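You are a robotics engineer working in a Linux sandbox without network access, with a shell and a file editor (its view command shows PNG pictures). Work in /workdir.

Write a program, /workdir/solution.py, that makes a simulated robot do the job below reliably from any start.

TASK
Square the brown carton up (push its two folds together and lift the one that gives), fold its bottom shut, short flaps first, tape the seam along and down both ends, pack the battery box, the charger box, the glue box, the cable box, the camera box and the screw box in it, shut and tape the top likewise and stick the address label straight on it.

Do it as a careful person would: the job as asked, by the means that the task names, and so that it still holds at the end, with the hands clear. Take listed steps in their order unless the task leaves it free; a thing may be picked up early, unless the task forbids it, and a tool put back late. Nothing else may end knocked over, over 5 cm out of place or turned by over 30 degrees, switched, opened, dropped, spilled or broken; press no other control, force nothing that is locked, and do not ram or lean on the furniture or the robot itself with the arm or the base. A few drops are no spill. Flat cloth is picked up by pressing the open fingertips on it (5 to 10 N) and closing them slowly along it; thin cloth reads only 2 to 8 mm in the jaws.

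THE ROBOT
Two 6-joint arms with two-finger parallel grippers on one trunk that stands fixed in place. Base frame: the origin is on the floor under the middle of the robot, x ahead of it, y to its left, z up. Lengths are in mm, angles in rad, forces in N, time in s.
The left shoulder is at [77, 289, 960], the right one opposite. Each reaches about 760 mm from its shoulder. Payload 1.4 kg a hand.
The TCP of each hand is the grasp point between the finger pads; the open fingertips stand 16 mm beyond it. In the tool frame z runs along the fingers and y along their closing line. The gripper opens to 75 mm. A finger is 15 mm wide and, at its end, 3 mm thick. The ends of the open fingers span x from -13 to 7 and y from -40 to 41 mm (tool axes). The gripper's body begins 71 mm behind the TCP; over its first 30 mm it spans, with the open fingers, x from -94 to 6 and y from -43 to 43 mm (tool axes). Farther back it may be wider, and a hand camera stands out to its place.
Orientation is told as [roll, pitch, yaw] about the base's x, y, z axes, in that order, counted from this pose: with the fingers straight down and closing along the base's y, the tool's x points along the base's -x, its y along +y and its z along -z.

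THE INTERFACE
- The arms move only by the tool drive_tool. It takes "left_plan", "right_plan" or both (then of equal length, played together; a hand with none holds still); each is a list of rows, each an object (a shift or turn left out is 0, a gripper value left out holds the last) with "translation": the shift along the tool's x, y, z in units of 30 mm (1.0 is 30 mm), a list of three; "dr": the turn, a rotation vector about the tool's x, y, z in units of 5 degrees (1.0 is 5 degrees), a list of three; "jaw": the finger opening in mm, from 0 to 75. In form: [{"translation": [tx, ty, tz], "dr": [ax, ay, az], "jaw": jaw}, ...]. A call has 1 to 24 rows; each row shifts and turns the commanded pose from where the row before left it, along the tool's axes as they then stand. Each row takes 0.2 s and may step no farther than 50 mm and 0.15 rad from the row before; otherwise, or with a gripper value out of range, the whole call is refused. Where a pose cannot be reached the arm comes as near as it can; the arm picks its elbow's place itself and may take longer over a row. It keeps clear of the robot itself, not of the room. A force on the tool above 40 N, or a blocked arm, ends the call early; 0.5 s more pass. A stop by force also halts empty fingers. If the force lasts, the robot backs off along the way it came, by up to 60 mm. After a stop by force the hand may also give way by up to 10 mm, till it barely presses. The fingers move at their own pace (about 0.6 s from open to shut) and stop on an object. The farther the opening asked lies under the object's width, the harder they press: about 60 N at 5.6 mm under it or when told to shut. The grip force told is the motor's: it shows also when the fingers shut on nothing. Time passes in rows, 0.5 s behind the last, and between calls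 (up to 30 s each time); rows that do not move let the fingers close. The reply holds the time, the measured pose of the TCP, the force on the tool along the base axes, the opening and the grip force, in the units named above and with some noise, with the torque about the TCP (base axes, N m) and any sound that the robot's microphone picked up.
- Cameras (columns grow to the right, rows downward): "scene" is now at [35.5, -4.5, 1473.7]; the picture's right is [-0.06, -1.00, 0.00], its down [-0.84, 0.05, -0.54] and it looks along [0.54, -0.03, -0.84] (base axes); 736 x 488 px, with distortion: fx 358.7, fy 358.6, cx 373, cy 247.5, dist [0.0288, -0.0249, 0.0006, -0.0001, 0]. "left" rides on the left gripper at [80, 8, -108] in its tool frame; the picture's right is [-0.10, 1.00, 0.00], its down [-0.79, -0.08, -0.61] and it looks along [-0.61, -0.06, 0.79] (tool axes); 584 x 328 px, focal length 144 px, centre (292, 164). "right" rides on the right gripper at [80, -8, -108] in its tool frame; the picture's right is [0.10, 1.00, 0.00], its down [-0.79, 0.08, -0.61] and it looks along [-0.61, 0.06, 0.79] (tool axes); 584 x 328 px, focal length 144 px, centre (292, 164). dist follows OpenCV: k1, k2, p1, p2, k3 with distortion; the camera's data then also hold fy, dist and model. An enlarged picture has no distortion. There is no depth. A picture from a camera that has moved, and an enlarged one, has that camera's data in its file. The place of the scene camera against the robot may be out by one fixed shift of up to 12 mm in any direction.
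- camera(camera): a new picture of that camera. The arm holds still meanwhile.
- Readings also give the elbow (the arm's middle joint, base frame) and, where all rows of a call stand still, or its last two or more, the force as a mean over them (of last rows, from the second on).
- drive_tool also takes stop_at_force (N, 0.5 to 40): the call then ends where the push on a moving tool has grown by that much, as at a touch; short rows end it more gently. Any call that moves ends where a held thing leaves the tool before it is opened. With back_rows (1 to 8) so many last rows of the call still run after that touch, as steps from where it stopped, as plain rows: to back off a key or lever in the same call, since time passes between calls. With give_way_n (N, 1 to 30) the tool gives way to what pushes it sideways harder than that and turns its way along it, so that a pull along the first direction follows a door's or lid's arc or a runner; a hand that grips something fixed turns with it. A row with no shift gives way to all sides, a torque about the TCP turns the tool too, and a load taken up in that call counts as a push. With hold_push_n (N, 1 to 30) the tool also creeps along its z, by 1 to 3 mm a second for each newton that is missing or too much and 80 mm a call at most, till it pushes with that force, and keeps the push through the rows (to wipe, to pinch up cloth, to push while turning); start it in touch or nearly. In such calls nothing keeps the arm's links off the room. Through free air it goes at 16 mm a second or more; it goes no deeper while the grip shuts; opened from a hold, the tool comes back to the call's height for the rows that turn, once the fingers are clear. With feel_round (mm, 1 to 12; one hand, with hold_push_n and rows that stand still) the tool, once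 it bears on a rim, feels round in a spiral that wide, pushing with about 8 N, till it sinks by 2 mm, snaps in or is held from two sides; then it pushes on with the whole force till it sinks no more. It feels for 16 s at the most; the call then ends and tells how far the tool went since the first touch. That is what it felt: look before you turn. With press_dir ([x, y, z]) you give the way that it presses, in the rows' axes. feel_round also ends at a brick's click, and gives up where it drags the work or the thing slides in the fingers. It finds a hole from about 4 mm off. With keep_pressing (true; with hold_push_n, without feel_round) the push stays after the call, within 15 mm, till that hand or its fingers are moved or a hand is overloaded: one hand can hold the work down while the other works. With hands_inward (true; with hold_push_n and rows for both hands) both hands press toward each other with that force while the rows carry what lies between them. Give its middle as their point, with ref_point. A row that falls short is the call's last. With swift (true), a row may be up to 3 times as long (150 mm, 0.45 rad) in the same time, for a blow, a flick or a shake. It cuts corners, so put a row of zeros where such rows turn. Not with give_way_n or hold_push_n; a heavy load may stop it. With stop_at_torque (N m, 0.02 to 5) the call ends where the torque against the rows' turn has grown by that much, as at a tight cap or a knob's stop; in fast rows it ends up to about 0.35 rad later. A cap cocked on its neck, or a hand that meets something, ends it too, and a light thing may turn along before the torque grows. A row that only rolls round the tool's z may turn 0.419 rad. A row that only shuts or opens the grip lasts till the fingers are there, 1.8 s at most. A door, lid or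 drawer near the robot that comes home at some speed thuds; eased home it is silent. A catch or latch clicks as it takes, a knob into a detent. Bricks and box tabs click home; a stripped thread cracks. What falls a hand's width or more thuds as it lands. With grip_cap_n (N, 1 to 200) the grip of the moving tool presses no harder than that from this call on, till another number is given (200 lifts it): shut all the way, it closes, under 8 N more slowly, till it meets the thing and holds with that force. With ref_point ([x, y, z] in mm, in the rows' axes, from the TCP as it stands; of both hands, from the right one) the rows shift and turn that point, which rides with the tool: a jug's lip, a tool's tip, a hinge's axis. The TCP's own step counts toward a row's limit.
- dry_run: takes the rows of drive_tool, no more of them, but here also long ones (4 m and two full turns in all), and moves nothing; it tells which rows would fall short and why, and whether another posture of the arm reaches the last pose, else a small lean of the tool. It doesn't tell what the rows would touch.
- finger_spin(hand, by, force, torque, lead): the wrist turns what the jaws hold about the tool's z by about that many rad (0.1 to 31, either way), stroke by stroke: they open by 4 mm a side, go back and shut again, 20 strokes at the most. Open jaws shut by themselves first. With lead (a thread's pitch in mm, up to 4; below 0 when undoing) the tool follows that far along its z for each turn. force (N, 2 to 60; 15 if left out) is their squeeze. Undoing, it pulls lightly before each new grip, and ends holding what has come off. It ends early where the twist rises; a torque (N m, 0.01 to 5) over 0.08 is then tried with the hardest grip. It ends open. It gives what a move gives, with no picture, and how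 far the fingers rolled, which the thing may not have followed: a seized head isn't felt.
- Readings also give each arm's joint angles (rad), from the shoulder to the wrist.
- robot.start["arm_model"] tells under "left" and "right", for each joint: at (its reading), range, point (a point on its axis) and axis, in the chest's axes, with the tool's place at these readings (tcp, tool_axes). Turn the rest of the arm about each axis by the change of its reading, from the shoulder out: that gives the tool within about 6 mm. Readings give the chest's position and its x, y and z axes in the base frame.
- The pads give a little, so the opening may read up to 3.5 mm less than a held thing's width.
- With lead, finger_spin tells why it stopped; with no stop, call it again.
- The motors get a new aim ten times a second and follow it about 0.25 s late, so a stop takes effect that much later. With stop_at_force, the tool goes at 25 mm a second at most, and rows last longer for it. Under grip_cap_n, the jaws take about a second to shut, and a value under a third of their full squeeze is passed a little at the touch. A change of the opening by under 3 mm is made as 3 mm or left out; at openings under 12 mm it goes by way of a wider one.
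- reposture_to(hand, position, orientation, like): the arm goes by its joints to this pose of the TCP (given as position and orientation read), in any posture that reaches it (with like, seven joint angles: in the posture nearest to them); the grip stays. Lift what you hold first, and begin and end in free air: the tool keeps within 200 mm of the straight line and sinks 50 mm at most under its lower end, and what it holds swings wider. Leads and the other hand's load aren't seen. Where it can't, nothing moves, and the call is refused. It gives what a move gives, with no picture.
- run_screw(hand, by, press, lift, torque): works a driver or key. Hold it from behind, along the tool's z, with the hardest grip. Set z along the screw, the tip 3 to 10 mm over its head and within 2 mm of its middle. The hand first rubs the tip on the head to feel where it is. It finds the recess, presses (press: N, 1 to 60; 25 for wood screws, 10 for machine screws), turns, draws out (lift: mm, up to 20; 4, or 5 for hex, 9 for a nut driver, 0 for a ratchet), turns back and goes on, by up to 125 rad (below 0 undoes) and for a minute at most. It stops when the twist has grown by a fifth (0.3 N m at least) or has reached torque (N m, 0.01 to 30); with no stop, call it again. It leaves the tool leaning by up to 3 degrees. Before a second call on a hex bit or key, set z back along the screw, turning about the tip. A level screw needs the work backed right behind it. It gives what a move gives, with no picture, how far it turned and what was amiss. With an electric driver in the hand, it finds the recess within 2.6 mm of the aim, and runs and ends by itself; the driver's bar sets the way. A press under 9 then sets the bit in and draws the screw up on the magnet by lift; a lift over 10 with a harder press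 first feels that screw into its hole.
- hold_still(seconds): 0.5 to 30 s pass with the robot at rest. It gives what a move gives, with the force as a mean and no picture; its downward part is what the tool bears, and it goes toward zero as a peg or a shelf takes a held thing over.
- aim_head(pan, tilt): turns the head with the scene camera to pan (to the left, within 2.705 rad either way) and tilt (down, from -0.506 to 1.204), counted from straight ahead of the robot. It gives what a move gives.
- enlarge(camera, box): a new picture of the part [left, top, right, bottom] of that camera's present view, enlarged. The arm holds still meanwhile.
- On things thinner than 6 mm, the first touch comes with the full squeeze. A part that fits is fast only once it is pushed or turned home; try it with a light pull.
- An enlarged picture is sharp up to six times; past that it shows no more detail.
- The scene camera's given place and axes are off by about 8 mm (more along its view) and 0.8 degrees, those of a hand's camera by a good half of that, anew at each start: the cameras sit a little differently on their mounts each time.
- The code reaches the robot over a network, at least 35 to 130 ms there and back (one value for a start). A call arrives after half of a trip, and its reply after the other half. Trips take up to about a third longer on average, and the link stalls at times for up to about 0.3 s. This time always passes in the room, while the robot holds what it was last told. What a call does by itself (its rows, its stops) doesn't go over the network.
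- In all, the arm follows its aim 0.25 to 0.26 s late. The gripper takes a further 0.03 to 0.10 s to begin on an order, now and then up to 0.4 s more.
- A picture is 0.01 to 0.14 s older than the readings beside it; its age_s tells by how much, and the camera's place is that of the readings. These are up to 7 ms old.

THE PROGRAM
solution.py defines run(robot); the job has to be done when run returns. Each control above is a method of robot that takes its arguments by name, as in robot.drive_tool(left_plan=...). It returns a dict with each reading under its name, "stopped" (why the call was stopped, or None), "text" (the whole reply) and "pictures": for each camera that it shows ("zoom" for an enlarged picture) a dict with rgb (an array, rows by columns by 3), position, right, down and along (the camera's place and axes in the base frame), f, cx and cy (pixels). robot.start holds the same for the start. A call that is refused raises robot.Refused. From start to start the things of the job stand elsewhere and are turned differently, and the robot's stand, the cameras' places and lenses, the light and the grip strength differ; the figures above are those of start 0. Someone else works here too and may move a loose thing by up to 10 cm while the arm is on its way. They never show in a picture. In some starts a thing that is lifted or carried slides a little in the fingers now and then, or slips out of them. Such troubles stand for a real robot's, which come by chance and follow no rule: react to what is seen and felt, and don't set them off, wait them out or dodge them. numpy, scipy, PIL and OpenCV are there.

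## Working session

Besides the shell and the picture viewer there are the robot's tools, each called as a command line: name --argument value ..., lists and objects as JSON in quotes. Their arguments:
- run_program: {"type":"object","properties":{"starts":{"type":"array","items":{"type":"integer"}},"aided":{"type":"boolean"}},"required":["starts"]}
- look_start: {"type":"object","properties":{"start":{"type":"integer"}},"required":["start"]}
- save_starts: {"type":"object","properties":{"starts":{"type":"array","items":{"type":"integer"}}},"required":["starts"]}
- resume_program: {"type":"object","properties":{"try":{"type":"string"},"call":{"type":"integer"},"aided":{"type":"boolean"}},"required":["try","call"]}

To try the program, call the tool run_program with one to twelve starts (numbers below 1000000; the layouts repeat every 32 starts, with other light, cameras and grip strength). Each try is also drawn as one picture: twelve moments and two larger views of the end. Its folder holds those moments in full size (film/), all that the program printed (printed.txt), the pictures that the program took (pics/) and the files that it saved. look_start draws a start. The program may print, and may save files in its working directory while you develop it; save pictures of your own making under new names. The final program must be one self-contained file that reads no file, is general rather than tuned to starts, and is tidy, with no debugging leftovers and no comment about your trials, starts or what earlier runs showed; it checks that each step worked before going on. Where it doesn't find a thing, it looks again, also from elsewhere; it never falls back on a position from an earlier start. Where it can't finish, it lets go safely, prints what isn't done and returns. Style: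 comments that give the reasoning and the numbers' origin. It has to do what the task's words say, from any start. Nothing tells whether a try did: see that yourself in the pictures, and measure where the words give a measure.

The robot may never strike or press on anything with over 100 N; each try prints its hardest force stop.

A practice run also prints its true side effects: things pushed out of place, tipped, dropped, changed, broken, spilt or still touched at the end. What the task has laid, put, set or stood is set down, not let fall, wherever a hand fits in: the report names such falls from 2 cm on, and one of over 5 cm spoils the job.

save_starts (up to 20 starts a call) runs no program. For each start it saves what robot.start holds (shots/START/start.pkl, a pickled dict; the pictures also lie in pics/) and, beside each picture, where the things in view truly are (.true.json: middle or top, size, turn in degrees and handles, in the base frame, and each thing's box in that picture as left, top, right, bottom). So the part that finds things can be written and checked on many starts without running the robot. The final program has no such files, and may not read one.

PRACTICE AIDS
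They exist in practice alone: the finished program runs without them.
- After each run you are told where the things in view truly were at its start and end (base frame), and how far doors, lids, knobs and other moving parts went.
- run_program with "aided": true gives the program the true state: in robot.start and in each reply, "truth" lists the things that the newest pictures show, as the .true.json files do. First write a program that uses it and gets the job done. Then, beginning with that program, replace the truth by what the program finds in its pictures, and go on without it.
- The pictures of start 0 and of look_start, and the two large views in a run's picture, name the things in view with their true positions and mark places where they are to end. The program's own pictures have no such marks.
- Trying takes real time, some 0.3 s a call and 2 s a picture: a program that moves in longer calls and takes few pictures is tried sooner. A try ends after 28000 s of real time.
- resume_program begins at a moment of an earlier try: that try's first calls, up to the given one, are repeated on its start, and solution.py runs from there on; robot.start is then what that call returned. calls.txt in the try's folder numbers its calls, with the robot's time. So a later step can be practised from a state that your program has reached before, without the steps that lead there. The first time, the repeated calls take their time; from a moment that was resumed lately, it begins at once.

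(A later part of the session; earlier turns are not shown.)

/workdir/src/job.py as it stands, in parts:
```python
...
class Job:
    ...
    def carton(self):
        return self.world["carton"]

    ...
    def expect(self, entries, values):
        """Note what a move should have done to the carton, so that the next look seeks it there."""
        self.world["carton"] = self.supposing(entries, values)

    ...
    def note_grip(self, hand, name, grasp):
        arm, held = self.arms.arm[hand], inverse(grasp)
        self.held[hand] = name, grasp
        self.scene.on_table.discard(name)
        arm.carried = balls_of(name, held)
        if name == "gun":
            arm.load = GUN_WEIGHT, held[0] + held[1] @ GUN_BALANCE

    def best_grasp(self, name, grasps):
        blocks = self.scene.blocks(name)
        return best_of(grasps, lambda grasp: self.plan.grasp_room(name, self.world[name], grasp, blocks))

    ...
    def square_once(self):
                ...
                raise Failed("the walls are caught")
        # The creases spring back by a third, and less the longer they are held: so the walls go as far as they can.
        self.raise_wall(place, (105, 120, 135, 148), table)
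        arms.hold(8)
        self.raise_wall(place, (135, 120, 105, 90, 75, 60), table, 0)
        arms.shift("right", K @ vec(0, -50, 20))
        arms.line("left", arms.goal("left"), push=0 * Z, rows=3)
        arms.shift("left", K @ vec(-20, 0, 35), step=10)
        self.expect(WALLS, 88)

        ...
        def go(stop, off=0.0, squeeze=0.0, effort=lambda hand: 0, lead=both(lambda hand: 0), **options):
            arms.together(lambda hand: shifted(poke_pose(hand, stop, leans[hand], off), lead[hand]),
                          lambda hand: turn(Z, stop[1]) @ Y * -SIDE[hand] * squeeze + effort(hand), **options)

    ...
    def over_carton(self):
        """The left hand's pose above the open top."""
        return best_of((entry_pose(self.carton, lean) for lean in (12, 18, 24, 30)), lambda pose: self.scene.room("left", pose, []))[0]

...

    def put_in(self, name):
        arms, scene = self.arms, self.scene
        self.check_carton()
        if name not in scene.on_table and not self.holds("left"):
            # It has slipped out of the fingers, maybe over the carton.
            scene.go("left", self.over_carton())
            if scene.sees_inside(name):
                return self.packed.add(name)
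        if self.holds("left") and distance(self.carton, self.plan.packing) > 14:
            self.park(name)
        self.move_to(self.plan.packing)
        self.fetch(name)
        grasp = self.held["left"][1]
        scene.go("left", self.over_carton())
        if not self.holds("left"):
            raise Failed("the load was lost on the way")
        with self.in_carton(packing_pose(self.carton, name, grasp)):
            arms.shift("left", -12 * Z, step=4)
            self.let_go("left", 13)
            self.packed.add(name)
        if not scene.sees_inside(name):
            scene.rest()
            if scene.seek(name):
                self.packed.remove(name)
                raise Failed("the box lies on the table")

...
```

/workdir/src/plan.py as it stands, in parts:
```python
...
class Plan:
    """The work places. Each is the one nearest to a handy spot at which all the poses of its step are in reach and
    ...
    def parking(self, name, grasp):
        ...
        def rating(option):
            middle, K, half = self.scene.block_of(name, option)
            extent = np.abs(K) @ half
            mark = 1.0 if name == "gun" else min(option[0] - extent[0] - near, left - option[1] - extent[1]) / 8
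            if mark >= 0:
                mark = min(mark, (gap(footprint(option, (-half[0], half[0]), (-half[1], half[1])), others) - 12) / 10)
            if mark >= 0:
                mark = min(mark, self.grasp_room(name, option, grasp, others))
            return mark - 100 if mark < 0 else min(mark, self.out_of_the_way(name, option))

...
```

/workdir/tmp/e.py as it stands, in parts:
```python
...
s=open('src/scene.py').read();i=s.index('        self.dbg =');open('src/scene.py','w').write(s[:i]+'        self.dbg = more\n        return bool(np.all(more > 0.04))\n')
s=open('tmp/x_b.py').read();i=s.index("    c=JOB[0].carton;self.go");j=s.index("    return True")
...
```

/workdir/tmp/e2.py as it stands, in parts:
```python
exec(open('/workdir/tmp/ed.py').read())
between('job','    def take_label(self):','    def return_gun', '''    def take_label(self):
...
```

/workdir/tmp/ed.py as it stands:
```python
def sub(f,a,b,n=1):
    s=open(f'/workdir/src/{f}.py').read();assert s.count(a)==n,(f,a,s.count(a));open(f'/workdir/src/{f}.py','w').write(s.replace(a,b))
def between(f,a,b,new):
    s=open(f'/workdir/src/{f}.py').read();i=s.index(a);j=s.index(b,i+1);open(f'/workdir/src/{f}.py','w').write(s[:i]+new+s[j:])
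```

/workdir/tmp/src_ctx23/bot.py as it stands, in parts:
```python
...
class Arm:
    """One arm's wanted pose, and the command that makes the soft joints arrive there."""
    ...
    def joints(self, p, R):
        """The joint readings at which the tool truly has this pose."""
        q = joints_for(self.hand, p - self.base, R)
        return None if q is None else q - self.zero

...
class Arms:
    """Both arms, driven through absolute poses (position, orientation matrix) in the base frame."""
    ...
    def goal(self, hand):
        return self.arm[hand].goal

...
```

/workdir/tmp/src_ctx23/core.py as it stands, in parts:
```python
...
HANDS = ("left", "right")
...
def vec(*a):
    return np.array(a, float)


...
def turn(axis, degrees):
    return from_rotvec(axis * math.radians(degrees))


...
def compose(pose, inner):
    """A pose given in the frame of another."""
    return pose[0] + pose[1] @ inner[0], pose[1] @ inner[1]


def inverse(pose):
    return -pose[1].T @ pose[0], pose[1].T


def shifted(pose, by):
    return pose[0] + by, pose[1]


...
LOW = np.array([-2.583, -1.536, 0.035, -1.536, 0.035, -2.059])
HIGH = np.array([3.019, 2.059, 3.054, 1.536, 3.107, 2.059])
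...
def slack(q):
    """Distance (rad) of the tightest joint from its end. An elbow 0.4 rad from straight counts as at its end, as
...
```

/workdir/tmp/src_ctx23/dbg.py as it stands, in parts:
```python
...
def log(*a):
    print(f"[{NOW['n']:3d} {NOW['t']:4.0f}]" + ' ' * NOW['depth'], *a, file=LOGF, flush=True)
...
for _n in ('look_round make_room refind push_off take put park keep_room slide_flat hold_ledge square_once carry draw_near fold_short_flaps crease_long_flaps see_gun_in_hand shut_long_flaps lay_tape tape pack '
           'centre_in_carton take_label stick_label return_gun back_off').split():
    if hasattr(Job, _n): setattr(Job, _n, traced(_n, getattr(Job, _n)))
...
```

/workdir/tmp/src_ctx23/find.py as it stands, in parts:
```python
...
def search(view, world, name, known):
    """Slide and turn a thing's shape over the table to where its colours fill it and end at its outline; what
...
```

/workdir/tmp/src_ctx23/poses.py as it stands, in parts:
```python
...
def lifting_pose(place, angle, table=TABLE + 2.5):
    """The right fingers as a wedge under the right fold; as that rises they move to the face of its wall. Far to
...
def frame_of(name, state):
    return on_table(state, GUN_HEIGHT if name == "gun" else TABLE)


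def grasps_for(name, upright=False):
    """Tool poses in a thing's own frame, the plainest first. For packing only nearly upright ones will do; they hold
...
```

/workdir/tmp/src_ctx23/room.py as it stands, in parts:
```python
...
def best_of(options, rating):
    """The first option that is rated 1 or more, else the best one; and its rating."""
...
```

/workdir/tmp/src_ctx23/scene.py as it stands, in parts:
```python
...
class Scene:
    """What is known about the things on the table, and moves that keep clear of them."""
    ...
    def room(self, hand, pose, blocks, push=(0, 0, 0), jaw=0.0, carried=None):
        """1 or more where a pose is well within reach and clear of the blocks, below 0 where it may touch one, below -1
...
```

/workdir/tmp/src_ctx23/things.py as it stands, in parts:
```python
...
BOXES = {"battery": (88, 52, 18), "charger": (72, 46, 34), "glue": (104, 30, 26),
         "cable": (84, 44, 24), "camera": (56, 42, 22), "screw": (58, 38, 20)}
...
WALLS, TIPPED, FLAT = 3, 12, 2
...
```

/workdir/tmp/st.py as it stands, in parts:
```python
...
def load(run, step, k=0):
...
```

```bash
cd /workdir && cp -r src tmp/src_ctx24 && python3 - <<'E'
exec(open('/workdir/tmp/ed.py').read())
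sub('job','self.expect(WALLS, 88)','self.expect(WALLS, 93)')
E
cat > tmp/sqreach.py <<'E'
exec(open('/workdir/tmp/v2.py').read())
import glob
def load_job(d,step):
    R=pickle.load(open(d+'/rec.pkl','rb'))
    st=[s for s in R['states'] if s[1]==step]
    if not st: return None
    world,arm,ont,feeder,grey,held,packed,home,plan=pickle.loads(st[0][2])
    arms=Arms.__new__(Arms); arms.arm={}
    for h in HANDS:
        a=Arm.__new__(Arm); vars(a).update(arm[h]); arms.arm[h]=a
    arms.reply={'left_width':0,'right_width':0}; arms.elbow_room=25
    sc=Scene.__new__(Scene); sc.arms=arms; sc.world=world; sc.on_table=ont; sc.feeder=feeder
    p=Plan.__new__(Plan); vars(p).update(plan,scene=sc)
    job=Job.__new__(Job); job.arms,job.scene,job.world,job.plan,job.held,job.packed=arms,sc,world,p,{},packed
    return job
if __name__=='__main__':
  for d in sorted(glob.glob('/workdir/runs/13[689]_*')):
    job=load_job(d,'square the carton up'); p=job.plan; arm=job.arms.arm['right']; out=[]
    for dp in ((0,0,0),(0,-12,0),(12,0,0),(0,0,4),(0,0,-4)):
        pl=p.squaring+dp; b=shifted(lifting_pose(pl,0),-turn(Z,pl[2])@Y*17)
        out.append(f"{slack(arm.joints(*b)):.2f}/{slack(arm.joints(*shifted(b,30*Z))):.2f}")
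    if float(out[0].split('/')[1])<0.15: print(d[-4:],p.squaring,*out,np.round(arm.joints(*shifted(b,30*Z)),2).tolist())
  print(LOW.tolist(),HIGH.tolist())
E
python3 -W ignore tmp/sqreach.py; grep -n "def slack" -A6 src/core.py
```

```text
1107 [483.7 -27.3  14.6] 0.15/0.14 0.10/0.09 0.04/0.03 -1.00/-0.92 0.44/0.43 [-0.32, 1.05, 1.15, 0.99, 0.84, -0.45]
1122 [500. -80.   8.] 0.10/0.09 0.04/0.03 -0.00/-0.01 -1.00/-0.91 0.39/0.38 [-0.44, 1.08, 1.12, 1.04, 0.85, -0.4]
1139 [473.8 -25.2  14.8] 0.15/0.14 0.10/0.09 0.04/0.04 -1.00/-0.92 0.44/0.43 [-0.32, 1.05, 1.15, 0.99, 0.84, -0.44]
[-2.583, -1.536, 0.035, -1.536, 0.035, -2.059] [3.019, 2.059, 3.054, 1.536, 3.107, 2.059]
117:def slack(q):
118-    """Distance (rad) of the tightest joint from its end. An elbow 0.4 rad from straight counts as at its end, as
119-    beyond that the readings tell less well where the hand is; of the reach that it has left, 10 mm count as 0.1 rad."""
120-    if q is None:
121-        return -1.0
122-    stretch = (UPPER + FORE) * (math.cos(0.2) - math.cos((q[2] - FORE_BEND) / 2))
123-    return float(min((q - LOW).min(), (HIGH - q).min(), stretch / 100))
```

```bash
cd /workdir && python3 - <<'E'
exec(open('/workdir/tmp/ed.py').read())
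sub('job','''    def put_in(self, name):
''','''    def carry_inward(self):
        """A load is raised only well inside the table: from high up it could bounce off, if it slipped out."""
        (near, _), (_, left) = self.world["table"]
        (x, y, low), held = self.arms.goal("left")
        if min(x - near, left - y) > 130:
            return
        blocks, spots = self.scene.blocks(), (vec(max(self.carton[0], near + 130), min(self.carton[1] + aside, left - 130), low) for aside in (270, 310))
        pose, mark = best_of(itertools.product(spots, (self.over_carton()[1], held)), lambda pose: self.scene.room("left", pose, blocks))
        if mark > 0.5:
            self.scene.go("left", pose)

    def put_in(self, name):
''')
sub('job','''        grasp = self.held["left"][1]
        scene.go("left", self.over_carton())
''','''        grasp = self.held["left"][1]
        self.carry_inward()
        scene.go("left", self.over_carton())
''')
sub('plan','''            mark = 1.0 if name == "gun" else min(option[0] - extent[0] - near, left - option[1] - extent[1]) / 8
''','''            # 8 mm from the table's edges will do, but 20 mm are better.
            inside = min(option[0] - extent[0] - near, left - option[1] - extent[1])
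            mark = 1.0 if name == "gun" else min(inside / 8, 0.8 + inside / 100)
''')
E
cat > tmp/route2.py <<'E'
__name__='x'
exec(open('/workdir/tmp/sqreach.py').read())
# for each packed box near an edge: the highest point of its way while within 90 mm of an edge, direct and by way of the inner spot
tot=0
for d in sorted(glob.glob('/workdir/runs/139_*')+glob.glob('/workdir/runs/138_*')):
  out=[]
  for name in BOXES:
    res=[]
    for via in (0,1):
        job=load_job(d,f'pack the {name} box')
        if job is None or name not in job.scene.on_table: break
        (near,_),(_,left)=job.world['table']
        g,m=job.best_grasp(name,grasps_for(name,upright=True))
        if m<0.1: break
        pose=shifted(compose(frame_of(name,job.world[name]),g),55*Z); job.note_grip('left',name,g); job.arms.reply['left_width']=BOXES[name][1]
        a=job.arms.arm['left']; a.goal=pose; a.q=a.joints(*pose); pts=[]
        def play(paths,**k):
            pts.extend(compose(P,inverse(g))[0] for P in paths['left']); a.goal=paths['left'][-1]; a.q=a.joints(*a.goal)
        job.arms.play=play
        if via: job.carry_inward()
        job.scene.go('left',job.over_carton())
        P=np.array(pts); e=np.minimum(P[:,0]-near,left-P[:,1]); far=np.abs(P[:,1]-job.carton[1])>125
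        risk=((P[:,2]-740>e+20)&far)
        res.append(f"{len(P)}:{risk.sum()}")
    if len(res)==2 and res[0]!=res[1]: out.append(name[:3]+' '+'>'.join(res))
  print(d[-4:],' | '.join(out))
E
python3 -W ignore tmp/route2.py
```

```text
1118 bat 32:0>37:7 | cha 25:5>33:7 | cab 32:4>36:7 | cam 36:10>48:7
1119 bat 27:5>34:12 | cha 29:2>48:12 | glu 27:14>29:12 | cab 49:33>70:38 | cam 33:18>48:12 | scr 29:4>48:12
1120 bat 28:17>31:12 | cha 28:6>34:12 | glu 27:9>32:12 | cab 27:9>33:12 | scr 29:16>32:11
1121 bat 30:19>49:11 | cha 40:20>53:11 | glu 50:28>69:11 | cab 30:10>48:11 | scr 32:14>50:11
1122 bat 26:13>33:12 | glu 29:18>48:11 | cab 48:13>69:11 | cam 48:21>69:11 | scr 31:3>48:11
1123 bat 29:11>51:11 | cha 33:18>47:11 | glu 25:16>32:11 | cab 28:15>31:11 | cam 25:14>31:11
1124 bat 28:16>30:10 | cha 26:11>31:9 | glu 37:20>50:9 | cab 26:14>29:9 | scr 50:24>68:9
1125 cha 26:15>28:9 | glu 28:18>46:10 | cab 36:23>46:10 | cam 34:20>46:9 | scr 45:29>59:9
1126 bat 33:1>37:8 | cha 47:3>68:7 | glu 35:18>54:7 | cab 31:0>36:7
1127 cha 26:14>31:11 | glu 37:20>50:11 | cab 29:12>37:11 | cam 48:26>68:11 | scr 28:17>36:11
1128 bat 28:19>34:11 | glu 29:13>43:11 | scr 48:12>69:11
1129 bat 27:2>32:5 | cam 48:0>68:5
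1130 bat 27:15>30:10 | cha 39:22>52:10 | glu 52:33>66:33 | cab 26:14>28:10 | cam 24:15>31:10
1131 bat 31:7>48:8 | cha 25:3>32:8 | cab 45:3>65:8 | cam 34:7>48:9
1132 bat 25:15>32:5
1133 bat 29:17>37:9 | cha 33:19>47:10 | glu 48:27>60:10 | cab 26:15>29:10 | scr 28:18>47:12
1134 bat 31:4>37:7 | cha 47:5>69:7 | glu 27:6>33:8 | cab 32:17>49:8 | scr 26:15>32:8
1135 bat 34:20>48:11 | cha 47:24>68:11 | glu 37:14>56:11 | cam 26:17>32:11 | scr 46:14>68:11
1136 bat 30:9>36:11 | cab 47:15>69:11 | cam 32:18>47:11 | scr 24:13>34:11
1137 bat 30:10>48:11 | cha 27:16>32:11 | glu 31:7>48:11 | cab 27:4>38:11 | scr 31:2>38:11
1138 cha 28:15>33:12 | glu 27:15>30:11 | cab 28:16>32:12 | scr 26:16>38:11
1139 bat 32:1>41:9 | cha 28:15>42:9 | cab 28:7>35:9
1151 bat 28:7>34:12 | cha 26:15>30:12 | glu 50:21>70:12 | cab 29:13>48:12 | cam 25:2>31:12 | scr 29:10>48:12
1183 bat 28:4>36:10 | cha 25:15>31:11 | glu 27:5>29:11 | cab 30:12>48:11 | cam 28:2>48:10 | scr 29:9>48:10
```

```bash
cd /workdir && cat > tmp/slipd.py <<'E'
import glob,re,numpy as np
for d in sorted(glob.glob('/workdir/runs/1[0-9][0-9]_start*')):
    try: L=open(d+'/log.txt').read().split('\n')
    except: continue
    last=None
    for i,l in enumerate(L):
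        m=re.search(r'> take (\w+)',l)
        if m: last=m.group(1)
        if 'EXC' in l and 'left the tool' in l and 'EXC' not in L[i-1]:
            h='r' if last=='gun' else 'l'
            pos=re.findall(h+r':\[([^\]]*)\]',L[i-1])
            if not pos: continue
            pos=np.array(pos[0].split(),float)
            nx=[re.search(r'FIT \w+ (\S+) \[\d+\] \[([^\]]*)\]',x) for x in L[i:i+60] if f'FIT {last} ' in x]
            nx=[x for x in nx if x and float(x.group(1))>0.6][:1]
            f=np.array(nx[0].group(2).split(),float) if nx else None
            print(d[14:].replace('_start',':'),last,pos.astype(int),None if f is None else (f[:2]-pos[:2]).round().astype(int),nx and nx[0].group(1))
E
python3 tmp/slipd.py
```

```text
102:15 gun [ 526 -417  929] None []
102:27 battery [284 238 806] [  8 -37] 0.93
102:27 gun [ 465 -649  843] [-12  10] 0.63
104:0 gun [ 498 -632  842] [-11  28] 0.71
104:11 battery [264 446 793] [ -6 -18] 0.91
112:1024 gun [ 411 -682  813] [31 48] 0.72
112:1024 gun [ 410 -682  824] [32 51] 0.73
112:1034 battery [355 324 820] None []
112:1035 battery [382  51 794] [-1  2] 0.98
112:1035 battery [268 454 802] [-1  2] 0.92
112:1035 battery [271 478 802] [ -2 -14] 0.92
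123:1051 charger [423  93 808] [-15  -6] 0.84
123:1055 gun [ 343 -710  818] [35 27] 0.78
123:1057 gun [ 396 -694  813] [35 45] 0.74
123:1057 gun [ 641 -539  924] [96 49] 0.67
125:1065 screw [302 213 803] [ -4 -10] 0.92
126:1074 gun [ 355 -771  853] [-5  7] 0.78
126:1077 gun [ 321 -588  818] [52  4] 0.94
131:1082 battery [252  43 802] [-4  3] 1.00
131:1088 gun [ 485 -556  824] [40 24] 0.73
131:1088 screw [398 355 790] [-1 17] 1.00
131:1088 gun [ 581 -584  874] [82 45] 0.63
132:1101 charger [300 119 815] [-4  4] 1.00
132:1102 charger [330 302 814] [-3 14] 1.00
132:1102 charger [328 299 815] None []
132:1103 charger [439 326 858] None []
136:1112 gun [ 528 -672  896] [77  7] 0.63
138:1122 gun [ 547 -552  830] [-15  35] 0.71
138:1122 gun [ 590 -529  850] [-6 18] 0.77
138:1128 charger [478 250 818] [  7 -29] 1.00
139:1132 battery [243 256 803] [ 1 11] 1.00
139:1132 battery [284 236 875] None []
139:1137 gun [ 445 -649  819] [24 57] 0.77
139:1138 screw [482  46 804] [-7 -1] 1.00
139:1138 camera [317 170 760] [-5  5] 0.90
139:1139 gun [ 639 -578  859] [-157    3] 0.88
```

```bash
cd /workdir && python3 - <<'E'
exec(open('/workdir/tmp/ed.py').read())
between('job','    def carry_inward(self):','    def put_in(self, name):','''    def bring_near(self):
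        """A box is kept low till it is beside the carton, on free table and 130 mm from the edges: if it slipped out
        high up elsewhere, it could come to lie on other boxes or bounce off the table."""
        (near, _), (_, left) = self.world["table"]
        (_, _, low), as_taken = self.arms.goal("left")
        spots = [vec(max(self.carton[0], near + 130), min(self.carton[1] + aside, left - 130), low) for aside in (240, 270, 310)]
        blocks = self.scene.blocks()
        pose, mark = best_of(itertools.product(spots, (self.over_carton()[1], as_taken)), lambda pose: self.scene.room("left", pose, blocks))
        if mark > 0.5:
            self.scene.go("left", pose)

''')
sub('job','self.carry_inward()','self.bring_near()')
E
grep -n "def bring_near" -A14 src/job.py | tail -5; sed -i 's/job.carry_inward()/job.bring_near()/; s/risk=.*/risk=(P[:,2]-740-BOXES[name][2]\/2>75)\&far/; s/if len(res)==2 and res\[0\]!=res\[1\]/if len(res)==2/' tmp/route2.py; python3 -W ignore tmp/route2.py
```

```text
730-
731-    def put_in(self, name):
732-        arms, scene = self.arms, self.scene
733-        self.check_carton()
734-        if name not in scene.on_table and not self.holds("left"):
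1118 bat 32:18>38:13 | cha 25:14>33:12 | glu 25:13>41:20 | cab 32:20>37:13 | cam 36:21>47:13 | scr 32:19>51:13
1119 bat 27:15>34:13 | cha 29:16>47:12 | glu 27:16>29:13 | cab 49:30>69:13 | cam 33:19>47:13 | scr 29:15>47:13
1120 bat 28:16>31:13 | cha 28:13>35:11 | glu 27:16>32:12 | cab 27:16>33:12 | cam 40:25>51:11 | scr 29:18>32:11
1121 bat 30:19>48:12 | cha 40:22>52:12 | glu 50:34>68:12 | cab 30:15>47:12 | cam 29:16>47:12 | scr 32:15>49:12
1122 bat 26:14>32:12 | cha 26:13>28:11 | glu 29:17>47:12 | cab 48:27>68:12 | cam 48:28>68:12 | scr 31:15>47:12
1123 bat 29:17>51:21 | cha 33:19>46:12 | glu 25:14>32:12 | cab 28:13>30:12 | cam 25:15>31:12 | scr 57:27>73:44
1124 bat 28:16>31:13 | cha 26:11>31:11 | glu 37:20>50:12 | cab 26:14>29:12 | cam 34:18>47:12 | scr 50:30>68:12
1125 bat 35:19>50:21 | cha 26:14>28:11 | glu 28:17>46:11 | cab 36:22>46:11 | cam 34:21>46:11 | scr 45:28>59:11
1126 bat 33:18>38:12 | cha 47:28>67:12 | glu 35:22>54:12 | cab 31:17>37:12 | cam 27:15>30:12 | scr 27:16>34:12
1127 bat 29:15>39:12 | cha 26:11>31:12 | glu 37:21>49:12 | cab 29:18>36:12 | cam 48:31>67:12 | scr 28:17>35:12
1128 bat 28:18>34:12 | cha 32:18>44:11 | glu 29:14>42:12 | cab 34:21>47:12 | cam 46:26>64:12 | scr 48:27>68:12
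1129 bat 27:16>34:12 | cha 30:13>46:11 | glu 24:12>36:12 | cam 48:29>68:12 | scr 27:17>32:12
1130 bat 27:15>29:12 | cha 39:22>52:12 | glu 52:32>66:12 | cab 26:14>28:12 | cam 24:13>31:12 | scr 35:19>47:12
1131 bat 31:20>47:12 | cha 25:12>34:12 | glu 26:15>42:12 | cab 45:25>65:12 | cam 34:20>47:12 | scr 36:19>48:12
1132 bat 25:13>32:12
1133 bat 29:17>37:12 | cha 33:19>47:12 | glu 48:31>60:12 | cab 26:15>29:12 | cam 26:13>40:20 | scr 28:17>47:12
1134 bat 31:20>37:14 | cha 47:28>69:12 | glu 27:17>34:12 | cab 32:18>48:13 | cam 31:19>32:13 | scr 26:14>32:13
1135 bat 34:20>47:12 | cha 47:25>67:11 | glu 37:23>55:12 | cab 35:17>51:23 | cam 26:15>32:12 | scr 46:26>67:12
1136 bat 30:16>36:12 | cha 48:28>60:11 | glu 27:16>32:12 | cab 47:26>68:12 | cam 32:17>46:12 | scr 24:13>33:12
1137 bat 30:14>47:12 | cha 27:16>32:11 | glu 31:16>47:12 | cab 27:16>37:12 | cam 27:15>30:12 | scr 31:15>38:12
1138 bat 33:17>48:13 | cha 28:13>31:11 | glu 27:15>30:12 | cab 28:16>31:12 | cam 31:16>48:13 | scr 26:14>38:13
1139 bat 32:18>40:16 | cha 28:16>41:11 | glu 49:24>65:11 | cab 28:18>34:11 | cam 49:34>68:12 | scr 26:14>29:12
1151 bat 28:16>34:13 | cha 26:13>29:12 | glu 50:34>69:13 | cab 29:18>47:13 | cam 25:13>31:13 | scr 29:18>47:13
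1183 bat 28:16>36:13 | cha 25:13>31:12 | glu 27:12>30:13 | cab 30:18>48:13 | cam 28:17>47:13 | scr 29:18>47:13
```

```bash
cd /workdir && sed -i "s/'centre_in_carton take_label/'bring_near centre_in_carton take_label/" src/dbg.py && ./mk.sh src/dbg.py && python3 -m py_compile solution.py
```

```text
(no output)
```

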